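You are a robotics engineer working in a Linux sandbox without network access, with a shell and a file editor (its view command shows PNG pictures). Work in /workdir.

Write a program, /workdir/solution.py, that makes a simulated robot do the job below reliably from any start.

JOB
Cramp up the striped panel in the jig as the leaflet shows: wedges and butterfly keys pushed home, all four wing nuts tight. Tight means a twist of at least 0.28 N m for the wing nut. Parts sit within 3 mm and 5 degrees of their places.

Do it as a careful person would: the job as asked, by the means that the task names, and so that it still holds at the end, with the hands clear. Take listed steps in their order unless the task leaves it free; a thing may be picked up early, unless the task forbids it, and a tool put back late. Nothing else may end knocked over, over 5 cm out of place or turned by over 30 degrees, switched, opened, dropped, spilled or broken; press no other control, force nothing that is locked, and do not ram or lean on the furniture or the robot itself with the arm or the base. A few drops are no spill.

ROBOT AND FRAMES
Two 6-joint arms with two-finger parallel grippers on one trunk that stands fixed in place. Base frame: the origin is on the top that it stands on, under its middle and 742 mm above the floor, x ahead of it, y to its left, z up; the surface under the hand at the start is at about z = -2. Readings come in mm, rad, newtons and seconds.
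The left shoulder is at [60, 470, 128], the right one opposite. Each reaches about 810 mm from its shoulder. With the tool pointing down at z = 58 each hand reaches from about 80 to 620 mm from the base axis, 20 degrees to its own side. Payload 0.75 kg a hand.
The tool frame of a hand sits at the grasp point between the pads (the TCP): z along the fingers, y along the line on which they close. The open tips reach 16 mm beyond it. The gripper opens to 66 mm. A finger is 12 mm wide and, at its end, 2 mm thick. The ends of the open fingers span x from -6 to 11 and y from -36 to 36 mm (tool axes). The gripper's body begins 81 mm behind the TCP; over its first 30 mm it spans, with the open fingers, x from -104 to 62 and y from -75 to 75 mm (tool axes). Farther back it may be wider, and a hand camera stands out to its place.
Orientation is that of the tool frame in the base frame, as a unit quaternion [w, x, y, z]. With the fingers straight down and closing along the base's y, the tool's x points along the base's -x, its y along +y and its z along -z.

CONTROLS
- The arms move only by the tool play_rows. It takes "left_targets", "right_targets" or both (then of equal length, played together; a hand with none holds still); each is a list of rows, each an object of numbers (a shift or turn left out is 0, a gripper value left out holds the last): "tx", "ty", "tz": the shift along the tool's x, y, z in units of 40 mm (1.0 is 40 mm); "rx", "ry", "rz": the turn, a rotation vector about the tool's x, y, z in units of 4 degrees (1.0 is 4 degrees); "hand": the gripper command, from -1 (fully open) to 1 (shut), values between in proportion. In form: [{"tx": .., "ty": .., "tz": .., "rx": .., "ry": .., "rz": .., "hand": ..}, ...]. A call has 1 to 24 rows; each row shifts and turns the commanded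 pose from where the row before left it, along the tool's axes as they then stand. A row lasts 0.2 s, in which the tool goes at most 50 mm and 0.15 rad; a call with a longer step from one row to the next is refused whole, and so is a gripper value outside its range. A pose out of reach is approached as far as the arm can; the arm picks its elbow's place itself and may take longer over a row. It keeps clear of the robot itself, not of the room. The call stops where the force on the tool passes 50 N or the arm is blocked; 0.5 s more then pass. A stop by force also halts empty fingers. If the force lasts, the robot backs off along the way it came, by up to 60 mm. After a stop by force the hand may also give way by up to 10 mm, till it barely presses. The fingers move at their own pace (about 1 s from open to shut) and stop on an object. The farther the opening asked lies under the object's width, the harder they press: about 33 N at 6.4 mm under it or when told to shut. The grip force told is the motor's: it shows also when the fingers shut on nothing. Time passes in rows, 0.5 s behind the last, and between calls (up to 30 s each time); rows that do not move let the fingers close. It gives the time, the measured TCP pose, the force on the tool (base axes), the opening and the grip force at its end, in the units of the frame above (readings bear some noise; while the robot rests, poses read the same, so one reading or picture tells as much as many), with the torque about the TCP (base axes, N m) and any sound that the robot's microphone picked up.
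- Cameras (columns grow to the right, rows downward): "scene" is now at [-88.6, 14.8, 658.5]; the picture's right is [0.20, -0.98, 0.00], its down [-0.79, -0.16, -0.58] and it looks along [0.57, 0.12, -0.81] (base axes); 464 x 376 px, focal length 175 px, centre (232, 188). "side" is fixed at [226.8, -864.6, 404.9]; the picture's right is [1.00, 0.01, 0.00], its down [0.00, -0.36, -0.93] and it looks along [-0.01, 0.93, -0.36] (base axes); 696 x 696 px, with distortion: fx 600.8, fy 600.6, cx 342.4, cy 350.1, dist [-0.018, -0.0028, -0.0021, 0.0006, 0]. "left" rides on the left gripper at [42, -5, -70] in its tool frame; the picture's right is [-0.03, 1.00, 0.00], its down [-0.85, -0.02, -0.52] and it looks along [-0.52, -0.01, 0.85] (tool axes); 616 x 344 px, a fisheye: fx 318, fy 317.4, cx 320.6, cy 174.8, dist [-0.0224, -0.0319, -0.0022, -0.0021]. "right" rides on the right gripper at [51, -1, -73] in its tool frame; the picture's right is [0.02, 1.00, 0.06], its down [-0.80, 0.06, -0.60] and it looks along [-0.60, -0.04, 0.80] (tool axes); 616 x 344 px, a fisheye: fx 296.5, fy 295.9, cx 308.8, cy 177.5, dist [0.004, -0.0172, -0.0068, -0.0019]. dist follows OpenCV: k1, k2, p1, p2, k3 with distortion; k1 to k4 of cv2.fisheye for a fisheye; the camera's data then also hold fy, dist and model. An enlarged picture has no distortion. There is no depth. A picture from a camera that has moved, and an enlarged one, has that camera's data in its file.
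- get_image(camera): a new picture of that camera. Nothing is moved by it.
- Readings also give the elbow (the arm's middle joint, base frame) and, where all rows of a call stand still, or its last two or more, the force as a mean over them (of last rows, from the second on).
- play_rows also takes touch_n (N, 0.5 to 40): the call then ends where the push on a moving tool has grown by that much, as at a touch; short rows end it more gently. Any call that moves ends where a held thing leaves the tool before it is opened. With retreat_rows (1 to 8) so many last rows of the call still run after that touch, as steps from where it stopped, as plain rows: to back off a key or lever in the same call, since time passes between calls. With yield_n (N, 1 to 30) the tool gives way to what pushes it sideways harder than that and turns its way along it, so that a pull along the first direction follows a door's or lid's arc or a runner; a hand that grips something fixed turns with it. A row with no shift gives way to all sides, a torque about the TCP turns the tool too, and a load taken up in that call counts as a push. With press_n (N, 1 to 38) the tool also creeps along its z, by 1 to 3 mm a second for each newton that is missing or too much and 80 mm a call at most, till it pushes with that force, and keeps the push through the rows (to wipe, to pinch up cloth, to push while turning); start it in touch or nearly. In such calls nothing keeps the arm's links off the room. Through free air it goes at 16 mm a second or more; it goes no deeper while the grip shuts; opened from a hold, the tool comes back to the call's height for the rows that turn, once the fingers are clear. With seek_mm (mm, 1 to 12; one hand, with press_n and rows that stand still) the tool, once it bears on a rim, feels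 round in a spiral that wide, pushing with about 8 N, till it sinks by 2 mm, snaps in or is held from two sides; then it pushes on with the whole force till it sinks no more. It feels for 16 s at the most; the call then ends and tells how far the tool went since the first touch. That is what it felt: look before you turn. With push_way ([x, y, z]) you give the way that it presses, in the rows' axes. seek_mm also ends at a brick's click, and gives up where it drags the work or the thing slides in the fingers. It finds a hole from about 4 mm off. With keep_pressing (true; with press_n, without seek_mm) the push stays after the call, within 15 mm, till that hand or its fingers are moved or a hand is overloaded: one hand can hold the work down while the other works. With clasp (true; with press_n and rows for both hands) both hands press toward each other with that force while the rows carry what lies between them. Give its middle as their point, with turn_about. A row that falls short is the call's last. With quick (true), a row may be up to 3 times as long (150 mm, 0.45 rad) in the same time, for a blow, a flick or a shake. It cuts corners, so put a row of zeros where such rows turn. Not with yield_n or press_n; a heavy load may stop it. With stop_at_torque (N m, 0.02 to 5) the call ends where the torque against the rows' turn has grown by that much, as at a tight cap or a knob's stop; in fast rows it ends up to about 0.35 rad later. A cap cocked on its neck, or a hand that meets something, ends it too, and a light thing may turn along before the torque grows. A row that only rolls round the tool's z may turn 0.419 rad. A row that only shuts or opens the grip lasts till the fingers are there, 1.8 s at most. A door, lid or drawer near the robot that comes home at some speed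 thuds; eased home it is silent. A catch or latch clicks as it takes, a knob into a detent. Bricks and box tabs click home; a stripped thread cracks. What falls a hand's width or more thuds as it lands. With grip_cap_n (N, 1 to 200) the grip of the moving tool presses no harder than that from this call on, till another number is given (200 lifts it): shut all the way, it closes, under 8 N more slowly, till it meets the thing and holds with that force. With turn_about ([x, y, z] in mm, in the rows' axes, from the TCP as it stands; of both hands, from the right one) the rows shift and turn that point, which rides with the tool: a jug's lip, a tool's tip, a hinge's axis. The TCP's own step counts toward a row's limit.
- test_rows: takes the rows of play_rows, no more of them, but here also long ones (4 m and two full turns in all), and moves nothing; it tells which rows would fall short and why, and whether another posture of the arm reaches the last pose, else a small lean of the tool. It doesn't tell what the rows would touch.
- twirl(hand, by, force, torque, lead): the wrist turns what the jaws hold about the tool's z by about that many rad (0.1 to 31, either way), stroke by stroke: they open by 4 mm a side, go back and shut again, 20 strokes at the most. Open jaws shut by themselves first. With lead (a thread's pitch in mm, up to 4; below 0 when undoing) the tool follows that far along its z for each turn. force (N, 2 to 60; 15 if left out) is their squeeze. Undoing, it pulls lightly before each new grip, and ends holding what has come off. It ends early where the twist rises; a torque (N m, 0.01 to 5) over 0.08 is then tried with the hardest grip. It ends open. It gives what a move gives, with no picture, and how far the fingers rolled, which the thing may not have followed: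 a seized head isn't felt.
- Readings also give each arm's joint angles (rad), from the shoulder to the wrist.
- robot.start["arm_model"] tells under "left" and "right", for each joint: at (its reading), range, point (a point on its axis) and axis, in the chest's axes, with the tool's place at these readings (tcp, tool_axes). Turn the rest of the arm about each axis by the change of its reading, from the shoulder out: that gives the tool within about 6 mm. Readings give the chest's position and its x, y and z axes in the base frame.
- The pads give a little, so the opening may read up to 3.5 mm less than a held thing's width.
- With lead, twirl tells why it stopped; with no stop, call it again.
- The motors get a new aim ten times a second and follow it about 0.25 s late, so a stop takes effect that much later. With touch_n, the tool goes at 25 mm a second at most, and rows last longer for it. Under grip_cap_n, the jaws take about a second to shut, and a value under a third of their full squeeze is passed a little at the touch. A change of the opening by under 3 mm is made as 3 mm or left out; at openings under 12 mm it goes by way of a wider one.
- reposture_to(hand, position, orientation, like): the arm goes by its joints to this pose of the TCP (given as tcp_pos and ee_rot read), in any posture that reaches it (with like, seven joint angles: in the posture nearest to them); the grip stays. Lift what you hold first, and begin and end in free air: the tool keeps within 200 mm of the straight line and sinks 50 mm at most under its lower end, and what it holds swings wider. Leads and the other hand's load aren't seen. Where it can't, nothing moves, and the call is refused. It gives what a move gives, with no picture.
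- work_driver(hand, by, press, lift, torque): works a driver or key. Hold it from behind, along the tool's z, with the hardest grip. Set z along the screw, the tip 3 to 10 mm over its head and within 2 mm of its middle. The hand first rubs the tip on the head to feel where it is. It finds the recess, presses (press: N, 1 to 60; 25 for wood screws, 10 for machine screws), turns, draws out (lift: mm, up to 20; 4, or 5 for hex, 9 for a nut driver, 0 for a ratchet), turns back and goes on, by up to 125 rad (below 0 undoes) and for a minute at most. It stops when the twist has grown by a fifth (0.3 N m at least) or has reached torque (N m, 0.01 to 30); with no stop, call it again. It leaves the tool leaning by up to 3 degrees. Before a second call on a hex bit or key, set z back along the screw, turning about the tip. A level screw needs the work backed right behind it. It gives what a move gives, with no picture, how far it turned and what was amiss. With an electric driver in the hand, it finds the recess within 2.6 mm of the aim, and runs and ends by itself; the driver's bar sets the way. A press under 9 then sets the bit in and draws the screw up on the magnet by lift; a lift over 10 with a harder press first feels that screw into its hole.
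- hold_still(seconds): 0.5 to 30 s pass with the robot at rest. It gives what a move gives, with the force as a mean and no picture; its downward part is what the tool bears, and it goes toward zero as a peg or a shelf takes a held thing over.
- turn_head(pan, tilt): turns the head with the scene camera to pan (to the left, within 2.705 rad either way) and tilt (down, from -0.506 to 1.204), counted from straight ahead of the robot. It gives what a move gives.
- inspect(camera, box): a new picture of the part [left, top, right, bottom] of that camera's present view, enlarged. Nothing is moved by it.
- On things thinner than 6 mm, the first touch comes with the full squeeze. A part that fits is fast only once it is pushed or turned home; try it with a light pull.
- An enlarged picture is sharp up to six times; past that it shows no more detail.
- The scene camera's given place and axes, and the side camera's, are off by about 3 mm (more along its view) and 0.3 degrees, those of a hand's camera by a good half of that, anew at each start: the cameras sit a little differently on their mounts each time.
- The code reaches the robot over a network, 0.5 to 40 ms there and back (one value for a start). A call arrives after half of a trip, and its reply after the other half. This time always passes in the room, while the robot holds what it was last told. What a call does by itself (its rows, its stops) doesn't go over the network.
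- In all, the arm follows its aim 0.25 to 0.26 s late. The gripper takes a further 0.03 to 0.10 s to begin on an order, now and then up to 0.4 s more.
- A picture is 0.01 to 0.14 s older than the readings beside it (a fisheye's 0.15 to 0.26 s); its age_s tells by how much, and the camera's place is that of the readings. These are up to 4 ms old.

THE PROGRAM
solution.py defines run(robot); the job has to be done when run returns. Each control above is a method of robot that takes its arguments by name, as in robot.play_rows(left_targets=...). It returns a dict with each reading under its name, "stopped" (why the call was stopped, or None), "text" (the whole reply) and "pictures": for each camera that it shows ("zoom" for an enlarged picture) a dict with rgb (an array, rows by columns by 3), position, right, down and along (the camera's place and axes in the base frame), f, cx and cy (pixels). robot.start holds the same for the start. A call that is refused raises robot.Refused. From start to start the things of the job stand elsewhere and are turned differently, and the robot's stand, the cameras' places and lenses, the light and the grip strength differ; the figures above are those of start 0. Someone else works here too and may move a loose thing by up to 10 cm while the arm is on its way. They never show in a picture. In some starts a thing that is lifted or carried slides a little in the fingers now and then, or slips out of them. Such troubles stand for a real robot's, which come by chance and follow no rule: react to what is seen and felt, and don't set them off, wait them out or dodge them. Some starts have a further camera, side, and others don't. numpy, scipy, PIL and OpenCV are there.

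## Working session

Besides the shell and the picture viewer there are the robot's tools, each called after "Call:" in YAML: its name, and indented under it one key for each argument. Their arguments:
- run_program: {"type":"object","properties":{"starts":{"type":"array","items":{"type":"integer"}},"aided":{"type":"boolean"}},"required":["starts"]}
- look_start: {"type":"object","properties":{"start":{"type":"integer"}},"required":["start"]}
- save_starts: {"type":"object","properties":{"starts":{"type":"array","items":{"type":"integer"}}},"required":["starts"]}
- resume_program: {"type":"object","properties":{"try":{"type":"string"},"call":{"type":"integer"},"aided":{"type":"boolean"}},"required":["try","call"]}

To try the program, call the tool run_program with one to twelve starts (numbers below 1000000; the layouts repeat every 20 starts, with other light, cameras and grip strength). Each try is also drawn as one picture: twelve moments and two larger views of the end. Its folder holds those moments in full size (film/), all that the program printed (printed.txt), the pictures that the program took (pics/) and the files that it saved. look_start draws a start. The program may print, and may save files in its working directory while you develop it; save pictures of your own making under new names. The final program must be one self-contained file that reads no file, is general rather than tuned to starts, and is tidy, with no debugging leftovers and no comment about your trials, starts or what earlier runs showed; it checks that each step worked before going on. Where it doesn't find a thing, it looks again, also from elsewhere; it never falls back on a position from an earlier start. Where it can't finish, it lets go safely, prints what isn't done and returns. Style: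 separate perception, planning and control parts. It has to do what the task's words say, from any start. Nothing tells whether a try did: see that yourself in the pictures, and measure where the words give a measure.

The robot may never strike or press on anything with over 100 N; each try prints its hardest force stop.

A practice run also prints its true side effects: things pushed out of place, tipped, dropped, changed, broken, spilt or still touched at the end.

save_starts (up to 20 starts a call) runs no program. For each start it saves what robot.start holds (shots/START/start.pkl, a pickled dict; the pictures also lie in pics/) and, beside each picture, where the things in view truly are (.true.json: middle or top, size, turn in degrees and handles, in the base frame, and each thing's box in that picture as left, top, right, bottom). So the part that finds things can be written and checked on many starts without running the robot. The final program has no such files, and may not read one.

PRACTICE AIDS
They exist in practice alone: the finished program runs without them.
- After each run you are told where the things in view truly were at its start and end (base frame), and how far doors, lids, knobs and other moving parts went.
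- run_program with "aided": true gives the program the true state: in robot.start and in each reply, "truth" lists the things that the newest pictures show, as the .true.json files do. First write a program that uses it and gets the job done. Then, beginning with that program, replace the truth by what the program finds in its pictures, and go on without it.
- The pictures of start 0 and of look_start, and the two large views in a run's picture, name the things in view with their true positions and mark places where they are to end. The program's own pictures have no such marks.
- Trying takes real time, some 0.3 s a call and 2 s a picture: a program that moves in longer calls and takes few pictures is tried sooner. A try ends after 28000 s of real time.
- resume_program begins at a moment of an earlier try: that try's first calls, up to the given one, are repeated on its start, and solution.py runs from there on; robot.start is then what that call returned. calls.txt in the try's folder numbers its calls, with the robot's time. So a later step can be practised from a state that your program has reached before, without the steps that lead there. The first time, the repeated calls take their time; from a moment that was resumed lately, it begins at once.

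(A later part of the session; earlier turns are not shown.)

```bash
cd /workdir && cat src/a_geometry.py src/b_kinematics.py src/c_fit.py
```

```text
import collections
import contextlib
import copy
import functools
import itertools
import time

import cv2
import numpy as np
from scipy import ndimage
from scipy.linalg import block_diag
from scipy.spatial import ConvexHull
from scipy.spatial.transform import Rotation
from scipy.stats import theilslopes

# ======================================================================================
# GEOMETRY: poses (4 x 4, mm) and solid models
# ======================================================================================

DEG = np.pi / 180
X, Y, Z = np.eye(3)


def unit(v):
    v = np.asarray(v, float)
    return v / np.maximum(np.linalg.norm(v, axis=-1, keepdims=True), 1e-12)


def rot(vector):
    return cv2.Rodrigues(np.asarray(vector, float))[0]


def rotvec(matrix):
    return Rotation.from_matrix(matrix[:3, :3]).as_rotvec()


def pose(place=(0, 0, 0), turn=None):
    """A pose from a place and a rotation matrix or vector."""
    out = np.eye(4)
    out[:3, 3] = place
    if turn is not None:
        out[:3, :3] = turn if np.ndim(turn) == 2 else rot(turn)
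    return out


def flat(x, y, z=0.0, yaw=0.0):
    return pose((x, y, z), Z * yaw)


def inv(p):
    return pose(-p[:3, :3].T @ p[:3, 3], p[:3, :3].T)


def apply(p, points):
    return np.asarray(points, float) @ p[:3, :3].T + p[:3, 3]


def shifted(p, by):
    return pose(p[:3, 3] + by, p[:3, :3])


def nudged(p, step):
    """The pose shifted and turned along its own axes."""
    return p @ pose(step[:3], step[3:6])


def difference(a, b):
    """The step with which nudged(a, step) is b."""
    d = inv(a) @ b
    return np.r_[d[:3, 3], rotvec(d)]


def spread(at, axes, sizes):
    """The covariance of steps of one pose, from six spreads along and about the axes of another."""
    d = inv(at) @ axes
    carry = block_diag(d[:3, :3], d[:3, :3])
    carry[:3, 3:] = np.cross(d[:3, 3], d[:3, :3].T).T
    return carry @ np.diag(np.square(sizes)) @ carry.T


def swung(p, point, turn):
    """The pose turned about a point, both in its parent's axes."""
    return pose(point, turn) @ shifted(p, -np.asarray(point, float))


def tipping(a, b):
    """The shortest turn that takes one direction to another."""
    return unit(np.cross(a, b) + 1e-9 * X) * angle(a, b)


def yaw_of(p):
    return np.arctan2(p[1, 0], p[0, 0])


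def angle(a, b):
    return np.arccos(np.clip(unit(a) @ unit(b), -1, 1))


def wrap(a, period=2 * np.pi):
    return (a + period / 2) % period - period / 2


def box(x0, x1, y0, y1, z0, z1):
    return np.array(list(itertools.product((x0, x1), (y0, y1), (z0, z1))), float)


def prism(outline, z0, z1):
    return np.array([(x, y, z) for z in (z0, z1) for x, y in outline], float)


def rectangle(x0, x1, y0, y1, z, inset=0.0):
    (x0, x1), (y0, y1) = sorted((x0, x1)), sorted((y0, y1))
    return box(x0 + inset, x1 - inset, y0 + inset, y1 - inset, z, z)[::2]


def bevelled(x0, x1, y0, y1, levels):
    """A block given by (height, inset) pairs."""
    return np.vstack([rectangle(x0, x1, y0, y1, z, inset) for z, inset in levels])


def turned(x, y, levels, sides=24):
    """A round piece given by (height, radius) pairs."""
    a = np.arange(sides) * 2 * np.pi / sides
    grow = 2 / (1 + np.cos(np.pi / sides))
    return np.vstack([np.c_[x + r * grow * np.cos(a), y + r * grow * np.sin(a), np.full(sides, z)]
                      for z, r in levels])


class Convex:
    """The convex hull of some corners: its planes and its edges."""

    def __init__(self, corners):
        self.corners = np.asarray(corners, float)
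        hull = ConvexHull(self.corners)
        _, first = np.unique(hull.equations.round(5) + 0.0, axis=0, return_index=True)
        self.planes = hull.equations[first]
        self.middle = (self.corners.min(0) + self.corners.max(0)) / 2
        self.radius = np.linalg.norm(self.corners - self.middle, axis=1).max()
        normals = hull.equations[:, :3]
        self.edges = [(*sorted(set(hull.simplices[i]) & set(hull.simplices[j])), normals[i], normals[j])
                      for i, others in enumerate(hull.neighbors) for j in others
                      if i < j and normals[i] @ normals[j] < 0.9999]

    def outside(self, points):
        """How far the points lie outside the farthest plane; below zero inside."""
        return (points @ self.planes[:, :3].T + self.planes[:, 3]).max(-1)

    def crossing(self, origin, rays):
        """Where rays enter and leave, as shares of their lengths."""
        slope = rays @ self.planes[:, :3].T
        slope[slope == 0] = 1e-12
        at = -(self.planes[:, :3] @ origin + self.planes[:, 3]) / slope
        return np.where(slope < 0, at, 0).max(1), np.where(slope > 0, at, 1).min(1).clip(max=1)


class Shape:
    """A solid made of convex pieces with convex cut-outs, and points along its edges."""

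    def __init__(self, pieces, scale=1.0, spacing=1.0):
        self.pieces = [(Convex(np.asarray(piece[0]) * scale), [Convex(np.asarray(c) * scale) for c in piece[1:]])
                       for piece in pieces]
        self.hull = Convex(np.vstack([solid.corners for solid, _ in self.pieces]))
        points, ways, faces, lengths, lines = [], [], [], [], []
        for solid, cuts in self.pieces:
            for convex in [solid] + cuts:
                for a, b, face_a, face_b in convex.edges:
                    if convex is not solid and face_a @ face_b > 0.93:
                        continue
                    a, b = convex.corners[a], convex.corners[b]
                    count = max(1, int(round(np.linalg.norm(b - a) / spacing)))
                    points.append(a + np.outer((np.arange(count) + 0.5) / count, b - a))
                    ways += [unit(b - a)] * count
                    faces += [(face_a, face_b)] * count
                    lengths += [np.linalg.norm(b - a) / count] * count
                    lines += [len(points)] * count
        points, ways, faces = np.vstack(points), np.array(ways), np.array(faces)
        smooth = (faces[:, 0] * faces[:, 1]).sum(1) > 0.93
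        keep = self._real_edges(points, ways, faces, smooth)
        self.points, self.ways, self.faces, self.smooth = points[keep], ways[keep], faces[keep], smooth[keep]
        self.lengths, self.lines = np.array(lengths)[keep], np.array(lines)[keep]

    def _real_edges(self, points, ways, faces, smooth):
        """Leaves out what lies inside the solid, in the air or within a flat face."""
        across = np.cross(ways, faces[:, 0])
        filled = sum(self.holds(points + 0.05 * (np.cos(a) * faces[:, 0] + np.sin(a) * across)).astype(int)
                     for a in (np.arange(24) + 0.5) * np.pi / 12)
        return np.where(smooth, (filled > 0) & (filled <= 12), filled % 12 != 0)

    def holds(self, points):
        inside = np.zeros(len(points), bool)
        for solid, cuts in self.pieces:
            here = solid.outside(points) < 0
            for cut in cuts:
                here &= cut.outside(points) > 0
            inside |= here
        return inside

    def clearance(self, points):
        return np.min([solid.outside(points) for solid, _ in self.pieces], axis=0)

    def hides(self, origin, points, slack=0.5):
        """Which points the solid hides from the origin."""
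        rays = points - origin
        far = np.linalg.norm(rays, axis=1)
        hidden = np.zeros(len(points), bool)
        for solid, cuts in self.pieces:
            to = solid.middle - origin
            along = np.clip(rays @ to / far, 0, far)
            near = np.flatnonzero(~hidden & (np.linalg.norm(rays * (along / far)[:, None] - to, axis=1) < solid.radius))
            if len(near):
                enter, leave = solid.crossing(origin, rays[near])
                through = leave - enter
                for cut in cuts:
                    a, b = cut.crossing(origin, rays[near])
                    through -= (np.minimum(b, leave) - np.maximum(a, enter)).clip(0)
                hidden[near] = through * far[near] > slack
        return hidden
from a_geometry import *
class Kinematics:
    """One arm: waist, shoulder, elbow, forearm roll, wrist pitch and tool roll."""

    def __init__(self, model, chest):
        used = [0, 1, 3, 4, 5, 6]
        points, axes = np.array(model["point"])[used], np.array(model["axis"])[used]
        at = np.array(model["at"])[used]
        self.signs = np.array([axes[0, 2], 1, 1, axes[0, 2], 1, axes[0, 2]]).round()
        self.low, self.high = np.sort(np.array(model["range"])[used] * self.signs[:, None]).T
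        self.shoulder = points[1] + chest
        self.upper = np.linalg.norm(points[2] - points[1])
        self.crank = np.arctan2((points[2] - points[1]) @ np.cross(axes[1], Z), (points[2] - points[1])[2]) - at[1]
        self.fore = np.linalg.norm(points[4] - points[2])
        self.hand = np.linalg.norm(model["tcp"] - points[4])

    def chain(self, joints):
        """The tool's pose, and a point and the axis of each joint."""
        waist = rot(Z * joints[0])
        elbow = self.shoulder + self.upper * waist @ rot(Y * (joints[1] + self.crank))[:, 2]
        fore = waist @ rot(Y * (joints[1] + joints[2])) @ rot(Z * joints[3])
        wrist = elbow + self.fore * fore[:, 2]
        tool = fore @ rot(Y * joints[4]) @ rot(Z * joints[5])
        return (pose(wrist + self.hand * tool[:, 2], tool),
                np.array([self.shoulder, self.shoulder, elbow, wrist, wrist, wrist]),
                np.array([Z, waist[:, 1], waist[:, 1], fore[:, 2], fore[:, 1], tool[:, 2]]))

    def tool(self, joints):
        return self.chain(joints)[0]

    def wrist(self, joints):
        leans = np.array([joints[1] + self.crank, joints[1] + joints[2]])
        out, up = np.sin(leans) @ (self.upper, self.fore), np.cos(leans) @ (self.upper, self.fore)
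        return self.shoulder + (out * np.cos(joints[0]), out * np.sin(joints[0]), up)

    def heel(self, joints):
        """The corner at the top of the cranked upper arm."""
        lean = np.sin(joints[1])
        return self.shoulder + self.upper * np.cos(self.crank) * np.array(
            [lean * np.cos(joints[0]), lean * np.sin(joints[0]), np.cos(joints[1])])

    def jacobian(self, joints, point=None):
        tool, points, axes = self.chain(joints)
        return np.vstack([np.cross(axes, (tool[:3, 3] if point is None else point) - points).T, axes.T])

    def joints(self, tool):
        """The joint angles for a pose; beyond reach, those of the stretched arm."""
        wrist = tool[:3, 3] - self.hand * tool[:3, 2] - self.shoulder
        waist = np.arctan2(wrist[1], wrist[0])
        bend = np.arccos(np.clip((wrist @ wrist - self.upper ** 2 - self.fore ** 2) / (2 * self.upper * self.fore), -1, 1))
        lean = (np.arctan2(np.hypot(*wrist[:2]), wrist[2])
                - np.arctan2(self.fore * np.sin(bend), self.upper + self.fore * np.cos(bend)))
        rest = (rot(Z * waist) @ rot(Y * (lean + bend))).T @ tool[:3, :3]
        return np.array([waist, lean - self.crank, bend + self.crank, np.arctan2(rest[1, 2], rest[0, 2]),
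                         np.arccos(np.clip(rest[2, 2], -1, 1)), np.arctan2(rest[2, 1], -rest[2, 0])])
from a_geometry import *
# ======================================================================================
# PERCEPTION: fitting solid models to the edges in pictures
# ======================================================================================


class Frame:
    """Something with a pose, which may ride on another frame."""

    def __init__(self, local=None, parent=None, shape=None):
        self.local = np.eye(4) if local is None else local
        self.parent = parent
        self.shape = shape

    @property
    def pose(self):
        return self.local if self.parent is None else self.parent.pose @ self.local

    @pose.setter
    def pose(self, value):
        self.local = value if self.parent is None else inv(self.parent.pose) @ value

    @property
    def place(self):
        return self.pose[:3, 3]

    def attach(self, parent):
        now = self.pose
        self.parent = parent
        self.pose = now

    def rides_on(self, other):
        return self is other or (self.parent is not None and self.parent.rides_on(other))


class View:
    """A pinhole picture, its camera's frame and the edges in it."""

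    BINS = 12

    def __init__(self, picture, camera, covers=()):
        self.rgb = picture["rgb"]
        self.f = float(picture["f"])
        self.centre = np.array([picture["cx"], picture["cy"]], float) - 0.5
        self.size = np.array(self.rgb.shape[1::-1])
        self.camera = camera
        self.covers = list(covers)
        self.soft = cv2.GaussianBlur(self.rgb.astype(np.float32), (0, 0), 0.9)
        self.gx = cv2.Sobel(self.soft, cv2.CV_32F, 1, 0, scale=0.125)
        self.gy = cv2.Sobel(self.soft, cv2.CV_32F, 0, 1, scale=0.125)
        slopes = np.sqrt((self.gx[::3, ::3] ** 2 + self.gy[::3, ::3] ** 2).mean(2))
        self.noise = max(0.15, float(np.percentile(slopes, 40)))

    def project(self, points):
        v = apply(inv(self.camera.pose), points)
        return self.centre + self.f * v[..., :2] / np.maximum(v[..., 2:], 1e-3)

    def shows(self, pixels, border=3):
        return ((pixels >= border) & (pixels <= self.size - 1 - border)).all(-1)

    def hidden(self, points, things):
        out = np.zeros(len(points), bool)
        for thing in list(things) + self.covers:
            back = inv(thing.pose)
            rest = np.flatnonzero(~out)
            out[rest] = thing.shape.hides(apply(back, self.camera.place), apply(back, points[rest]))
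        return out

    def colours(self, pixels):
        return sample(self.soft, pixels[None])[0]

    def without(self, things):
        """The same view, less the edges that these things explain."""
        free = np.ones(self.size[::-1], np.uint8)
        for thing in [*things, *self.covers]:
            outline = Outline(self, thing, things, 2)
            widths = 1.5 + 0.8 * self.f / np.linalg.norm(outline.world - self.camera.place, axis=1)
            for pixel, width in zip(outline.pixels.round().astype(int).tolist(), widths):
                cv2.circle(free, pixel, round(width), 0, -1)
        rest = copy.copy(self)
        rest.gx, rest.gy = self.gx * free[..., None], self.gy * free[..., None]
        rest.distances = self._distances(free)
        return rest

    def distances(self):
        """For each direction of edge, the distance to the nearest such edge."""
        return self._distances(1)

    def _distances(self, free):
        xx, yy, xy = (cv2.transform(a * b, np.full((1, 3), 1 / 3))
                      for a, b in ((self.gx, self.gx), (self.gy, self.gy), (self.gx, self.gy)))
        way = 0.5 * np.arctan2(2 * xy, xx - yy)
        level = 1.6 * self.noise + 0.004 * cv2.transform(self.soft, np.full((1, 3), 1 / 3))
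        strength = 100 * np.minimum(np.sqrt(xx + yy) / level, 200)
        edges = cv2.Canny((strength * np.cos(way)).astype(np.int16), (strength * np.sin(way)).astype(np.int16),
                          120, 220, L2gradient=True)
        rows, columns = np.nonzero(edges * free)
        distances = np.empty((self.BINS,) + edges.shape, np.float16)
        for k in range(self.BINS):
            along = np.abs(wrap(way[rows, columns] - k * np.pi / self.BINS, np.pi)) < np.pi / self.BINS
            mask = np.ones(edges.shape, np.uint8)
            mask[rows[along], columns[along]] = 0
            distances[k] = cv2.distanceTransform(mask, cv2.DIST_L2, 3).clip(max=999)
        return distances


def sample(image, pixels):
    pixels = np.asarray(pixels, np.float32)
    return cv2.remap(image, pixels[..., 0], pixels[..., 1], cv2.INTER_LINEAR, borderMode=cv2.BORDER_REPLICATE)


class Outline:
    """Points on the edges of a thing that a view should show."""

    def __init__(self, view, thing, others=(), spacing=5.0, only=None):
        self.view, self.thing = view, thing
        shape, at = thing.shape, thing.pose
        eye = apply(inv(at), view.camera.place)
        facing = np.einsum("nkj,nj->nk", shape.faces, eye - shape.points) > 0
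        pixels = view.project(apply(at, shape.points))
        wanted = view.shows(pixels) & (~shape.smooth | (facing[:, 0] != facing[:, 1]))
        if only is not None:
            wanted &= only(apply(at, shape.points))
        index = np.flatnonzero(wanted)
        ahead = view.project(apply(at, shape.points[index] + shape.ways[index] * shape.lengths[index, None]))
        run = np.cumsum(np.minimum(np.linalg.norm(ahead - pixels[index], axis=1) / spacing, 1))
        index = index[np.diff(np.floor(run), prepend=0) > 0]
        index = index[~view.hidden(apply(at, shape.points[index]), {thing, *others})]
        self.points, self.ways, self.lines = shape.points[index], shape.ways[index], shape.lines[index]
        self.update()

    def __len__(self):
        return len(self.points)

    def update(self):
        at = self.thing.pose
        self.world = apply(at, self.points)
        self.pixels = self.view.project(self.world)
        self.along = unit(self.view.project(apply(at, self.points + 0.1 * self.ways)) - self.pixels)
        self.across = self.along[:, ::-1] * (1, -1)

    def slopes(self, frames):
        """How the pixels move with a step of each of the frames."""
        camera = self.view.camera.pose
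        v = apply(inv(camera), self.world)
        depth = np.maximum(v[:, 2], 1.0)
        lens = np.zeros((len(v), 2, 3))
        lens[:, 0, 0] = lens[:, 1, 1] = self.view.f / depth
        lens[:, :, 2] = -self.view.f * v[:, :2] / depth[:, None] ** 2
        out = np.zeros((len(v), 2, 6 * len(frames)))
        for k, frame in enumerate(frames):
            sign = int(self.thing.rides_on(frame)) - int(self.view.camera.rides_on(frame))
            if sign:
                at = frame.pose
                shift = sign * lens @ (camera[:3, :3].T @ at[:3, :3])
                out[:, :, 6 * k:6 * k + 3] = shift
                out[:, :, 6 * k + 3:6 * k + 6] = np.cross(apply(inv(at), self.world)[:, None], shift)
        return out

    def match(self, reach):
        """The offset (px) of the likeliest edge across each point, and how clear it is (0 to 1)."""
        view = self.view
        steps = np.arange(-np.ceil(2.5 * reach + 1), np.ceil(2.5 * reach + 1) + 0.1, 1.0)
        line = self.pixels[:, None] + steps[:, None] * self.across[:, None]
        slope = 0
        for side in (-2, 0, 2):
            at = line + side * self.along[:, None]
            slope = slope + (sample(view.gx, at) * self.across[:, :1, None] + sample(view.gy, at) * self.across[:, 1:, None])
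        slope = np.sqrt((slope ** 2).mean(2)) / 3
        before, peak, after = slope[:, :-2], slope[:, 1:-1], slope[:, 2:]
        bend = np.maximum(2 * peak - before - after, 1e-6)
        offsets = steps[1:-1] + np.clip(0.5 * (after - before) / bend, -0.5, 0.5)
        level = 2.0 * view.noise + 0.008 * view.colours(self.pixels).mean(1, keepdims=True)
        strongest = cv2.dilate(slope.astype(np.float32), np.ones((1, 9), np.uint8))[:, 1:-1]
        clear = np.where((peak >= before) & (peak > after) & (peak > 0.5 * level) & (peak > 0.25 * strongest),
                         peak ** 2 / (peak ** 2 + level ** 2), 0)
        best = (clear * peak ** 0.3 * np.exp(-0.5 * (offsets / reach) ** 2)).argmax(1)
        rows = np.arange(len(best))
        return offsets[rows, best], clear[rows, best]

    def support(self):
        """For each point, how well an edge of the picture bears it out (0 to 1)."""
        if not len(self):
            return np.zeros(0)
        offsets, clear = self.match(1.0)
        return clear * np.exp(-0.5 * (offsets / 0.8) ** 2)


class Fit:
    """Moves frames till the things' edges lie on those of the views.

    doubts maps each frame that may move to its uncertainty: six spreads along and
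    about its own axes, or their covariance.
    """

    def __init__(self, views, things, doubts, others=(), only=None, spacing=5.0):
        self.views, self.things, self.only, self.spacing = list(views), list(things), only, spacing
        self.others = {*things, *others}
        self.frames = list(doubts)
        self.start = self.state
        self.prior = np.zeros((6 * len(doubts),) * 2)
        for k, doubt in enumerate(doubts.values()):
            doubt = np.asarray(doubt, float)
            self.prior[6 * k:6 * k + 6, 6 * k:6 * k + 6] = doubt if doubt.ndim == 2 else np.diag(doubt ** 2)
        self.prior += 1e-10 * np.eye(len(self.prior))
        self.stiffness = np.linalg.inv(self.prior)
        self.covariance = self.prior
        self.trace()

    @property
    def state(self):
        return [frame.local for frame in self.frames]

    @state.setter
    def state(self, poses):
        for frame, local in zip(self.frames, poses):
            frame.local = local

    def trace(self):
        outlines = [Outline(view, thing, self.others, self.spacing, self.only)
                    for view in self.views for thing in self.things]
        self.outlines = [outline for outline in outlines if len(outline)]

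    def move(self, state, step):
        self.state = [nudged(local, step[6 * k:6 * k + 6]) for k, local in enumerate(state)]
        for outline in self.outlines:
            outline.update()

    def strain(self):
        return np.concatenate([difference(a, b) for a, b in zip(self.start, self.state)])

    def guesses(self, count, tries):
        """Promising steps within the doubts, by an annealed random search."""
        random = np.random.default_rng(0)
        root = np.linalg.cholesky(self.prior)
        thin = max(1, sum(map(len, self.outlines)) // 250)
        parts = []
        for outline in self.outlines:
            across = outline.across[::thin]
            bins = np.round(np.arctan2(across[:, 1], across[:, 0]) / np.pi * View.BINS).astype(int) % View.BINS
            parts.append((outline.view, outline.pixels[::thin], outline.slopes(self.frames)[::thin] @ root, bins))
        slopes = np.concatenate([part[2] for part in parts])
        power, axes = np.linalg.eigh(np.einsum("nik,nil->kl", slopes, slopes) / len(slopes))
        power = np.sqrt(power.clip(1e-9))

        def scores(steps, reach):
            total = 0
            for view, pixels, slope, bins in parts:
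                at = np.rint(pixels[:, :, None] + slope @ steps.T).astype(np.int32)
                far = view.distances[bins[:, None], at[:, 1].clip(0, view.size[1] - 1), at[:, 0].clip(0, view.size[0] - 1)]
                total = total + (1 / (1 + (far.astype(np.float32) / reach) ** 2)).sum(0)
            return total / len(slopes) - 0.002 * (steps ** 2).sum(1)

        def distinct(steps, values, apart, most):
            order, kept = np.argsort(-values), []
            spots = steps @ axes * power
            while len(order) and len(kept) < most:
                kept.append(order[0])
                order = order[np.linalg.norm(spots[order] - spots[order[0]], axis=1) > apart]
            return steps[kept]

        reach = max(2.0, power.max() / 3)
        steps = 1.2 * random.standard_normal((tries, len(root)))
        while reach > 1.2:
            best = distinct(steps, scores(steps, reach), reach, tries // 40)
            jumps = random.standard_normal((len(best), 30, len(root))) * np.minimum(0.6, 0.5 * reach / power)
            jumps[:, 0] = 0
            steps = (best[:, None] + jumps @ axes.T).reshape(-1, len(root))
            reach *= 0.75
        return distinct(steps, scores(steps, 1.5), 2.0, count) @ root.T

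    def refine(self, reaches):
        for reach in reaches:
            if not self.outlines:
                return
            rows, offsets, weights = [], [], []
            for outline in self.outlines:
                offset, clear = outline.match(reach)
                rows.append(np.einsum("ni,nik->nk", outline.across, outline.slopes(self.frames)))
                offsets.append(offset)
                weights.append(clear / np.sqrt(1 + np.bincount(outline.lines)[outline.lines] / 10))
            rows, offsets, weights = np.vstack(rows), np.concatenate(offsets), np.concatenate(weights)
            strain, step = self.strain(), np.zeros(len(self.prior))
            for _ in range(4):
                weight = weights / (1 + ((offsets - rows @ step) / reach) ** 2) ** 2 / max(1.0, reach) ** 2
                self.covariance = np.linalg.inv(rows.T @ (rows * weight[:, None]) + self.stiffness)
                step = self.covariance @ (rows.T @ (weight * offsets) - self.stiffness @ strain)
            self.move(self.state, step)

    def support(self, thing=None):
        """The share of the edges that the views bear out, and the number of points."""
        values = [o.support() for o in self.outlines if thing in (None, o.thing)]
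        return (float(np.concatenate(values).mean()), sum(map(len, values))) if values else (0.0, 0)

    def solve(self, guesses=4, tries=1200):
        if not self.outlines:
            return self
        first, results = self.state, []
        for step in [np.zeros(len(self.prior))] + list(self.guesses(guesses, tries) if guesses else []):
            self.move(first, step)
            self.refine((3, 2, 1.4, 1))
            share, count = self.support()
            strain = self.strain()
            results.append((share * min(count, 300) - 0.3 * strain @ self.stiffness @ strain, self.state))
        self.state = max(results, key=lambda result: result[0])[1]
        self.trace()
        self.refine((1.5, 1, 0.8, 0.7))
        return self

    def undo(self):
        self.state = self.start
```

```bash
cd /workdir && sed -n 38,200p src/d_parts.py; cat src/e_survey.py
```

```text
def tray_pieces():
    slots = [box(x - 5.6, x + 5.6, y - 15.7, y + 15.7, z, 36) for x, y, z in TRAY_SEATS["wedge"]]
    pegs = [[turned(x, y, [(low, radius), (high, radius)])]
            for x, y, z in TRAY_SEATS["washer"] for low, high, radius in ((TRAY_TOP, z, 7), (z, z + 4, 3.3))]
    return [[box(-140, 140, -62, 62, 0, TRAY_TOP)], [box(98, 136, -60, 60, TRAY_TOP, 36)] + slots] + pegs


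def stave_pieces(pockets):
    cuts = [prism([(x - 6.4, s * 26), (x + 6.4, s * 26), (x + 12.4, s * 6.6), (x - 12.4, s * 6.6)], 20 - POCKET_DEPTH, 20)
            for x, s in pockets]
    return [[bevelled(-140, 140, -26, 26, [(0, 0.4), (0.4, 0), (20, 0)])] + cuts]


def key_pieces():
    return [[[(side * (half - inset), end * max(y - inset, 0), z)
              for side in (1, -1) for half, y in ((6, 0), (12, 19)) for z, inset in ((0, 1), (1.3, 0), (24, 0))]]
            for end in (1, -1)]


def nut_pieces():
    wing = [(6, 1), (12, 3), (19, 11), (19.5, 18), (16, 22), (11, 20), (6, 11)]
    return ([[turned(0, 0, [(0, 8), (10, 8)]), turned(0, 0, [(0, 4.3), (10, 4.3)])]]
            + [[[(s * x, y, z) for x, z in wing for y in (-2, 2)]] for s in (1, -1)])


def finger_pieces(side):
    """A finger in tool axes, with the inner edge of its tip at y = 0."""
    def slab(outline):
        return [(x, side * y, z) for x, z, outer in outline for y in (0.104 * (14.2 - z), outer)]

    waist = [(-20.6, -40, 25.8), (20.2, -40, 25.8)]
    knuckle = [(x, z, 25.8) for x, z in ((27.2, -47.6), (28.7, -52.4), (27.2, -57.2), (20, -81), (-20, -81), (-25.4, -53))]
    return [[slab([(-0.5, 14.2, 1.45), (9.5, 14.2, 1.45)] + waist)], [slab(waist + knuckle)]]


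def hand_pieces():
    """The gripper's body, its bracket and the hand camera, in tool axes."""
    return [[box(-38, 38, -75, 75, -125, -81)], [box(36, 66, -20, 20, -100, -60)],
            [np.vstack([rectangle(-104, 0, -32, 32, -81), rectangle(-140, 40, -32, 32, -170)])]]


def trunk_pieces(shoulders):
    """What stands still of the robot: the camera's post and the feet of the arms."""
    pieces = [[turned(0, 0, [(-10, 55), (40, 55)], 12)], [np.vstack([turned(x, 0, [(z, 35)], 12) for x, z in ((0, 0), (-200, 500))])]]
    for x, y, z in shoulders:
        pieces += [[turned(x, y, [(-10, radius), (top, radius)], 12)] for radius, top in ((105, 11), (65, 82), (35, z + 25))]
    return pieces


def guard_pieces(shoulders):
    """The room round its arms' feet that the robot keeps its hands out of."""
    return [[box(x - 109, x + 109, y - 109, y + 109, -10, 90)] for x, y, _ in shoulders]


def leaflet_pieces(right, left):
    return [[[(x, y, z) for x, z in ((-8, 0), (180, 330), (300, 0)) for y in (right - 6, left + 6)]]]


PIECES = {
    "jig": jig_pieces(),
    "tray": tray_pieces(),
    "dark stave": stave_pieces([(x, 1) for x in POCKETS]),
    "light stave": stave_pieces([(-s * x, s) for x in POCKETS for s in (1, -1)]),
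    "key": key_pieces(),
    "wedge": [[np.vstack([rectangle(-15, 15, -3.5, 3.5, 0), rectangle(-15, 15, -8.4, 8.4, 70)])]],
    "bar": [[box(-124, 124, -14, 14, 0, 24)] + [turned(x, 0, [(0, 4.8), (24, 4.8)]) for x in (-STUD_X, STUD_X)]],
    "washer": [[turned(0, 0, [(0, 12), (4.5, 12)], 36), turned(0, 0, [(0, 4.5), (4.5, 4.5)])]],
    "nut": nut_pieces(),
}


@functools.cache
def shape_of(kind, scale):
    return Shape(PIECES[kind], scale, spacing=0.5 if kind in ("key", "washer", "nut") else 1.0)


class Thing(Frame):
    """A part of the job, the jig or the tray."""

    def __init__(self, kind, scale, at=None):
        super().__init__(at, None, shape_of(kind, scale))
        self.kind, self.scale = kind, scale
        self.size = np.ptp(self.shape.hull.corners, axis=0)

    @property
    def corners(self):
        return apply(self.pose, self.shape.hull.corners)

    @property
    def middle(self):
        return apply(self.pose, self.shape.hull.middle)

    @property
    def long(self):
        return self.size.max() > 100

    @property
    def up(self):
        """The direction of its own that points up."""
        return self.pose[2, :3]

    @property
    def fallen(self):
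        return angle(self.up, Z) > 45 * DEG

    def lying(self, at, up):
        """Its pose as it lies over a level pose's origin with that direction of its own up."""
        turn = pose(turn=tipping(up, Z))
        corners = apply(turn, self.shape.hull.corners)
        return at @ shifted(turn, -np.r_[(corners.min(0) + corners.max(0))[:2] / 2, corners[:, 2].min()])


class Seat:
    """A place in the jig, and the part that has been put there."""

    SLACK = {"wedge": (3, 3, 24), "key": (3, 3, 11), "bar": (3, 3, 4), "washer": (3, 3, 4), "nut": (2, 2, 11)}

    def __init__(self, jig, kind, place, yaw=0.0, lean=0.0):
        self.jig, self.kind, self.thing = jig, kind, None
        self.pose = jig.pose @ pose(np.multiply(place, jig.scale), -lean * Y) @ flat(0, 0, 0, yaw)

    @property
    def offset(self):
        """How far the part is off, along the jig's axes."""
        return (self.thing.place - self.pose[:3, 3]) @ self.jig.pose[:3, :3]

    def holds(self, thing):
        """Whether a thing is in this place, though maybe not yet home."""
        off = (thing.place - self.pose[:3, 3]) @ self.jig.pose[:3, :3]
        return (np.abs(off) < self.SLACK.get(self.kind, (20, 4, 6))).all() and angle(thing.pose[:3, 2], self.pose[:3, 2]) < 6 * DEG


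def far_side(jig):
    """Along the jig's y, the side that lies farthest from the nearer arm: the staves are pushed there."""
    return -np.copysign(1, jig.place[1] * jig.pose[1, 1])


def seats_of(jig):
    """The seats of the staves, wedges, keys, bars, washers and nuts, in the leaflet's order."""
    quarter, flush = np.pi / 2, 0.4 * far_side(jig)
    studs = [(x, y) for y in (STUD_Y, -STUD_Y) for x in (STUD_X, -STUD_X)]
    return ([Seat(jig, STAVES[row % 2], (FENCE - (row + 0.5) * STAVE_WIDTH, flush, RAIL_TOP), -quarter if row else quarter)
             for row in range(3)],
            [Seat(jig, "wedge", (-81.4, y, WEDGE_HOME), quarter, WEDGE_LEAN) for y in (SLOT_Y, -SLOT_Y)],
            [Seat(jig, "key", (FENCE + (side - 3) * STAVE_WIDTH / 2, flush + side * y, PANEL_TOP - POCKET_DEPTH), quarter)
             for side in (1, -1) for y in POCKETS],
            [Seat(jig, "bar", (0, y, PANEL_TOP)) for y in (STUD_Y, -STUD_Y)],
            [Seat(jig, "washer", (x, y, BAR_TOP)) for x, y in studs],
            [Seat(jig, "nut", (x, y, WASHER_TOP)) for x, y in studs])
from d_parts import *
# ======================================================================================
# PERCEPTION: finding the things on the table
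# ======================================================================================


class Trouble(Exception):
    """A step did not work."""


class Overhead:
    """A view redrawn from straight above at some height, with colours relative to the ground's."""

    def __init__(self, view, middle, half, step=3.0):
        self.view, self.step = view, step
        xs, ys = (np.arange(-h, h + step / 2, step) for h in np.broadcast_to(half, 2))
        self.places = middle + np.stack(np.meshgrid(xs, ys, [0.0], indexing="ij"), -1)[:, :, 0]
        self.pixels = view.project(self.places)
        self.free = view.shows(self.pixels)
        self.tones = np.log(sample(view.soft, self.pixels) + 4)
        warmth = self.warmth
        self.tones -= np.median(self.tones[warmth <= np.percentile(warmth, 60)], axis=0)

    @property
    def warmth(self):
        return self.tones[..., 0] - self.tones[..., 2]

    def likeness(self, kind):
        """How much each place looks like a thing of that kind (0 to 1)."""
        red, green, blue = np.moveaxis(self.tones, -1, 0)
        value = {"key": np.minimum(np.minimum(-blue / 0.6, (0.45 - red) / 0.3), (red - blue) / 0.22),
                 "leaflet": np.minimum((blue + 0.15) / 0.25, red / 0.7),
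                 "washer": np.minimum(np.minimum((red - blue) / 0.2, (blue + 0.5) / 0.2), (0.9 - red + blue) / 0.4),
                 "wedge": (red - green - 0.55) / 0.3,
                 "nut": (green - blue - 0.5) / 0.5}.get(kind, (red - blue) / 0.45)
        return (value.clip(0, 1) * self.free).astype(np.float32)

    def edginess(self):
        """How strong an edge each place has close by (0 to 1)."""
        view = self.view
        contrast = np.sqrt(((view.gx ** 2 + view.gy ** 2) / (view.soft + 15) ** 2).mean(2)) * (view.distances.min(0) == 0)
        reach = round(2.5 * view.f / np.linalg.norm(self.places.mean((0, 1)) - view.camera.place))
        contrast = cv2.dilate(contrast, np.ones((2 * reach + 1,) * 2, np.uint8))
        return (sample(contrast, self.pixels) / 0.05 - 0.3).clip(0, 1) * self.free

    def exclude(self, things, margin=3):
        hidden = self.view.hidden(self.places.reshape(-1, 3), things).reshape(self.free.shape)
        self.free &= ~ndimage.binary_dilation(hidden, iterations=round(margin / self.step))

    def largest(self, mask):
        """The corners of the hull of a mask's largest patch."""
        labels, _ = ndimage.label(ndimage.binary_opening(mask, iterations=2))
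        if not labels.any():
            return None
        places = self.places[labels == np.bincount(labels[labels > 0]).argmax()]
        return places[ConvexHull(places[:, :2]).vertices]

    def left_edge(self):
        """A level pose on the table's left edge, with x along it."""
        table = ndimage.binary_opening(self.free & (self.warmth < 0.15), iterations=2)
        edge = np.array([places[row][-1] for places, row in zip(self.places, table) if places[0, 0] > 200 and row.any()])
        slope, y, *_ = theilslopes(edge[:, 1], edge[:, 0], method="joint")
        return flat(0, y, 0, np.arctan(slope))

    def table(self):
        """The room over the table."""
        return Convex(prism(self.largest(self.free & (self.warmth < 0.15))[:, :2], -999, 999))

    def blobs(self, likeness, size, count):
        """Level poses at which an oblong of that size stands out."""
        half, rim = np.asarray(size[:2]) / 2, 12.0
        steps = np.arange(-(n := int((np.hypot(*half) + rim) / self.step) + 1), n + 1) * self.step
        grid = np.stack(np.meshgrid(steps, steps, indexing="ij"), -1)
        yaws, scores = np.arange(0, np.pi, 8.0 / half.max()), []
        for yaw in yaws:
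            beyond = (np.abs(grid @ rot(Z * yaw)[:2, :2]) - half).max(-1)
            inside, around = beyond <= 0, (beyond > 0.4 * rim) & (beyond < rim)
            scores.append(cv2.filter2D(likeness, -1, inside / inside.sum() - 0.7 * around / around.sum()))
        best, which, found = np.max(scores, 0), np.argmax(scores, 0), []
        while len(found) < count and best.max() > 0.1:
            at = np.unravel_index(best.argmax(), best.shape)
            found.append(flat(*self.places[at], yaws[which[at]]))
            best[(np.abs(apply(inv(found[-1]), self.places)[..., :2]) < 1.2 * half).all(-1)] = 0
        return found


def best_fit(views, choices, doubt, others, guesses=3):
    """Fits each of the things chosen; gives (support, thing) of the one that fits best."""
    results = [(Fit(views, [thing], {thing: doubt}, others, spacing=3).solve(guesses, 600).support(), thing)
               for thing in choices]
    return max(((share * count / (count + 8), thing) for (share, count), thing in results),
               key=lambda result: result[0], default=(0.0, None))


class Scene:
    """What is known of the things. Their sizes share one scale, which the jig gives."""

    TABLE = -2.0
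    MIDDLE, HALF = np.array([360.0, 0.0, 0.0]), (400, 720)

    def __init__(self, view, shoulders):
        self.scale, self.things, self.lost = 1.0, [], []
        self.fixtures = [Frame(shape=Shape(trunk_pieces(shoulders), spacing=50))]
        self.guard = Frame(shape=Shape(guard_pieces(shoulders), spacing=500))
        self.table = Overhead(view, self.MIDDLE, self.HALF).table()
        self.jig = self._find_jig(view)
        self.things.append(self.jig)
        self.find(view, STAVES, 3)
        self._find_leaflet(view)
        self.wall = Frame(self.overhead(view, 0).left_edge() @ pose(WALL_GAP * Y),
                          shape=Shape([[box(-600, 1200, 0, 400, -100, 900)]], spacing=500))
        self.fixtures.append(self.wall)

    def of(self, *kinds):
        return [thing for thing in self.things if thing.kind in kinds]

    def lose(self, thing):
        thing.attach(None)
        self.things.remove(thing)
        self.lost.append(thing)

    def lacks(self, kind):
        return len(self.of(kind)) < PARTS[kind]

    def overhead(self, view, height, but=None, middle=MIDDLE, half=HALF):
        """The table from above, without the fixtures and these things, or else all that are known."""
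        overhead = Overhead(view, np.r_[middle[:2], self.TABLE + height], half)
        overhead.free &= self.table.outside(overhead.places) < -8
        overhead.exclude(self.fixtures + (self.things if but is None else but))
        return overhead

    def ground(self, places):
        """The height of whatever is uppermost at these places."""
        heights = self.TABLE + np.arange(0, 100, 0.5)
        columns = places[:, None] * (1, 1, 0) + heights[:, None] * Z
        filled = np.zeros(columns.shape[:2], bool)
        for thing in self.things:
            points = apply(inv(thing.pose), columns)
            near = np.linalg.norm(points - thing.shape.hull.middle, axis=-1) < thing.shape.hull.radius
            filled[near] |= thing.shape.holds(points[near])
        return np.where(filled, heights + 0.25, self.TABLE).max(1)

    def _find_jig(self, view):
        eye, overhead = view.camera.place, self.overhead(view, 15)
        for guess in (1.0, 1.06, 0.94):
            for at in overhead.blobs(overhead.likeness("jig"), Thing("jig", 1.0).size * guess, 2):
                at = shifted(at, -15 * Z)
                at = pose(eye + (at[:3, 3] - eye) / guess, at[:3, :3])
                choices = []
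                for yaw in (0, np.pi):
                    jig = Thing("jig", 1.0, at @ flat(0, 0, 0, yaw))
                    ray = np.r_[apply(inv(jig.pose), eye), 0, 0, 0]
                    doubt = np.diag(np.square([10, 10, 0, 0, 0, 0.05])) + np.outer(ray, ray) * 0.03 ** 2
                    choices.append(best_fit([view], [jig], doubt, [], guesses=6))
                support, jig = max(choices, key=lambda choice: choice[0])
                if support > 0.55:
                    self.scale = float((eye[2] - self.TABLE) / (eye[2] - jig.place[2]))
                    return Thing("jig", self.scale, pose(eye + (jig.place - eye) * self.scale, jig.pose[:3, :3]))
        raise Trouble("the jig is not to be seen")

    def _find_leaflet(self, view):
        """The leaflet leans back from its foot, the longest edge of it that faces the camera."""
        overhead = self.overhead(view, 0)
        corners = overhead.largest(ndimage.binary_closing(overhead.likeness("leaflet") > 0.7, iterations=2))
        if corners is not None:
            edges = np.roll(corners, -1, 0) - corners
            foot = np.argmax(np.cross(edges, Z) @ (view.camera.place - corners.mean(0)))
            back = unit(np.cross(Z, edges[foot]))
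            at = pose(corners[foot], np.c_[back, np.cross(Z, back), Z])
            behind, aside, _ = apply(inv(at), corners).T
            self.fixtures.append(Frame(at, shape=Shape(leaflet_pieces(aside[behind < 50].min(), aside[behind < 50].max()), spacing=50)))

    def find(self, view, kinds, count, ground=0.0):
        """Adds things of these kinds, which stand at that height over the table, till there are so many."""
        if len(self.of(*kinds)) >= count:
            return
        size = Thing(kinds[0], self.scale).size
        height = min(size[2] * 0.7, 8 if kinds[0] == "tray" else 20)
        small = size.max() < 60
        yaws = np.arange(4) * np.pi / 4 if small else (0, np.pi)
        doubt = [5, 5, 0, 0, 0, 0.25] if small else [6, 6, 0.3, 0, 0, 0.04]
        overhead = self.overhead(view, ground + height)
        while len(self.of(*kinds)) < count:
            best, found = {"tray": 0.4, "nut": 0.5}.get(kinds[0], 0.55), None
            for at in overhead.blobs(overhead.likeness(kinds[0]), size, 8):
                choices = [Thing(kind, self.scale, at @ flat(0, 0, -height, yaw)) for kind in kinds for yaw in yaws]
                support, thing = best_fit([view], choices, doubt, self.things)
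                disproved = any(np.linalg.norm(thing.middle - lost.middle) < 15 for lost in self.lost)
                if support > best and self.has_room(thing) and self.is_borne(thing) and not disproved:
                    best, found = support, thing
                if best > 0.62:
                    break
            if found is None:
                return
            self.things.append(found)
            overhead.exclude([found])

    def strays(self, view, kind, count, middle=MIDDLE, half=HALF):
        """Things of a kind, lying anyhow, that may explain edges which nothing known explains; the likeliest first."""
        rest, eye, model = view.without(self.things), view.camera.place, Thing(kind, self.scale)
        overhead = self.overhead(rest, 10, [self.guard], middle, half)
        overhead.exclude(self.fixtures, 15)
        if model.long:
            size, doubt = model.size + 14, [10, 10, 5, 0.15, 0.1, 0.08]
            turns = [pose(turn=Y * pitch) @ flat(0, 0, 0, yaw) for pitch in (0, 0.35, -0.35) for yaw in (0, np.pi)]
        else:
            size, doubt = [model.size.max()] * 2, [6, 6, 0, 0, 0, 0.2]
            turns = [flat(0, 0, 0, yaw * np.pi / 6) for yaw in range(1 if kind == "washer" else 12)]
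        found = []
        for at in overhead.blobs(overhead.edginess(), size, count):
            rise = (eye - at[:3, 3]) / (eye[2] - at[2, 3])
            ray = at[:3, 3] + np.outer(np.arange(100, -12, -2), rise)
            ground, choices = self.ground(ray), []
            for up, turn in itertools.product(RESTS[kind], turns):
                under = np.maximum(ground, self.TABLE + abs(turn[2, 0]) * model.size[0] / 2)
                meets = np.argmax(ray[:, 2] - under < np.ptp(model.shape.hull.corners @ unit(up)) / 2)
                foot = flat(*ray[meets, :2], under[meets], yaw_of(at) - turn[0, 2] * rise @ at[:3, 1]) @ turn
                thing = Thing(kind, self.scale, model.lying(foot, up))
                choices.append(best_fit([rest], [thing], spread(thing.pose, foot, doubt), self.things, 2))
            found.append(max(choices, key=lambda choice: choice[0]))
        return [thing for _, thing in sorted(found, key=lambda choice: -choice[0])]

    def leads(self, view, kind):
        """Where to look for a missing part, and in which poses: where the view hints at it, where it was last, and all round."""
        lost = [thing for thing in self.lost if thing.kind == kind]
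        leads = [(thing.middle, [thing.pose]) for thing in self.strays(view, kind, 6)[:4]]
        leads[1:1] = [(thing.middle, [shifted(thing.pose, -fall * Z) for fall in range(0, 45, 7)]) for thing in lost]
        last = (lost + [self.jig])[0].middle
        around = [np.array([x, y, 0.0]) for x in (180, 330, 480) for y in range(-560, 561, 140)]
        return leads + [(spot, []) for spot in sorted(around, key=lambda spot: np.linalg.norm(spot - last))[:10]]

    def locate(self, view, thing):
        """Fits a thing that may lie flat or lean on something; gives how well the view bears it out."""
        turns = np.minimum(0.3, 16 / (thing.size.sum() - thing.size))
        for width in (1, 0.5):
            doubt = spread(thing.pose, thing.pose @ pose(thing.shape.hull.middle), width * np.r_[5, 5, 5, turns])
            leaning, _ = best_fit([view], [thing], doubt, self.things, 6)
        choices = [(leaning - (0.08 if self.is_borne(thing) else 0.2), thing.pose)]
        up = min(RESTS[thing.kind], key=lambda up: angle(up, thing.up))
        thing.pose = swung(thing.pose, thing.middle, tipping(thing.pose[:3, :3] @ up, Z))
        lying, _ = best_fit([view], [thing], spread(thing.pose, pose(thing.middle), [2, 2, 3, 0, 0, turns.min() / 2]), self.things)
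        drop = thing.corners[:, 2].min() - np.median(self.ground(thing.corners))
        choices.append((lying * (abs(drop) < 7), shifted(thing.pose, -drop * Z)))
        support, thing.pose = max(choices, key=lambda choice: choice[0])
        return support * self.has_room(thing)

    def is_borne(self, thing):
        """Whether a thing touches the table or other things on all sides of its middle."""
        points = apply(thing.pose, thing.shape.points[::3])
        room = np.min([points[:, 2] - self.TABLE] + [other.shape.clearance(apply(inv(other.pose), points)) for other in self.things], 0)
        sides = (points - thing.middle) @ turned(0, 0, [(0, 1)], 12).T
        return points[:, 2].min() > self.TABLE - 4 and (sides[room < 3] > -2).any(0).all()

    def has_room(self, thing):
        points = 0.85 * apply(thing.pose, thing.shape.points[::5]) + 0.15 * thing.middle
        return (all(other.shape.holds(apply(inv(other.pose), points)).mean() < 0.3 for other in self.things + self.fixtures)
                and all(np.linalg.norm(other.middle - thing.middle) > 8 for other in self.things))

    def find_all(self, view, unsure=()):
        """Looks for all that is missing, and for those of the unsure things that aren't where they were."""
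        for thing in unsure:
            fit = Fit([view], [thing], {thing: [2, 2, 1, 0, 0, 0.02]}, self.things, spacing=3).solve(2, 600)
            share, count = fit.support()
            fit.undo()
            if count > 20 and share < 0.3:
                self.lose(thing)
        self.find(view, ["tray"], 1)
        for tray in self.of("tray"):
            for kind, seats in TRAY_SEATS.items():
                for seat in seats:
                    thing = Thing(kind, self.scale, tray.pose @ flat(*np.multiply(seat, self.scale), np.pi / 2))
                    if len(self.of(kind)) < len(seats) and self.has_room(thing):
                        if best_fit([view], [thing], [1, 1, 0.5, 0, 0, 0.02], self.things)[0] > 0.3:
                            self.things.append(thing)
            self.find(view, ["nut"], 4, tray.place[2] + TRAY_TOP * self.scale - self.TABLE)
        for kinds, count in ((STAVES, 3), (["bar"], 2), (["key"], 4)):
            self.find(view, kinds, count)
```

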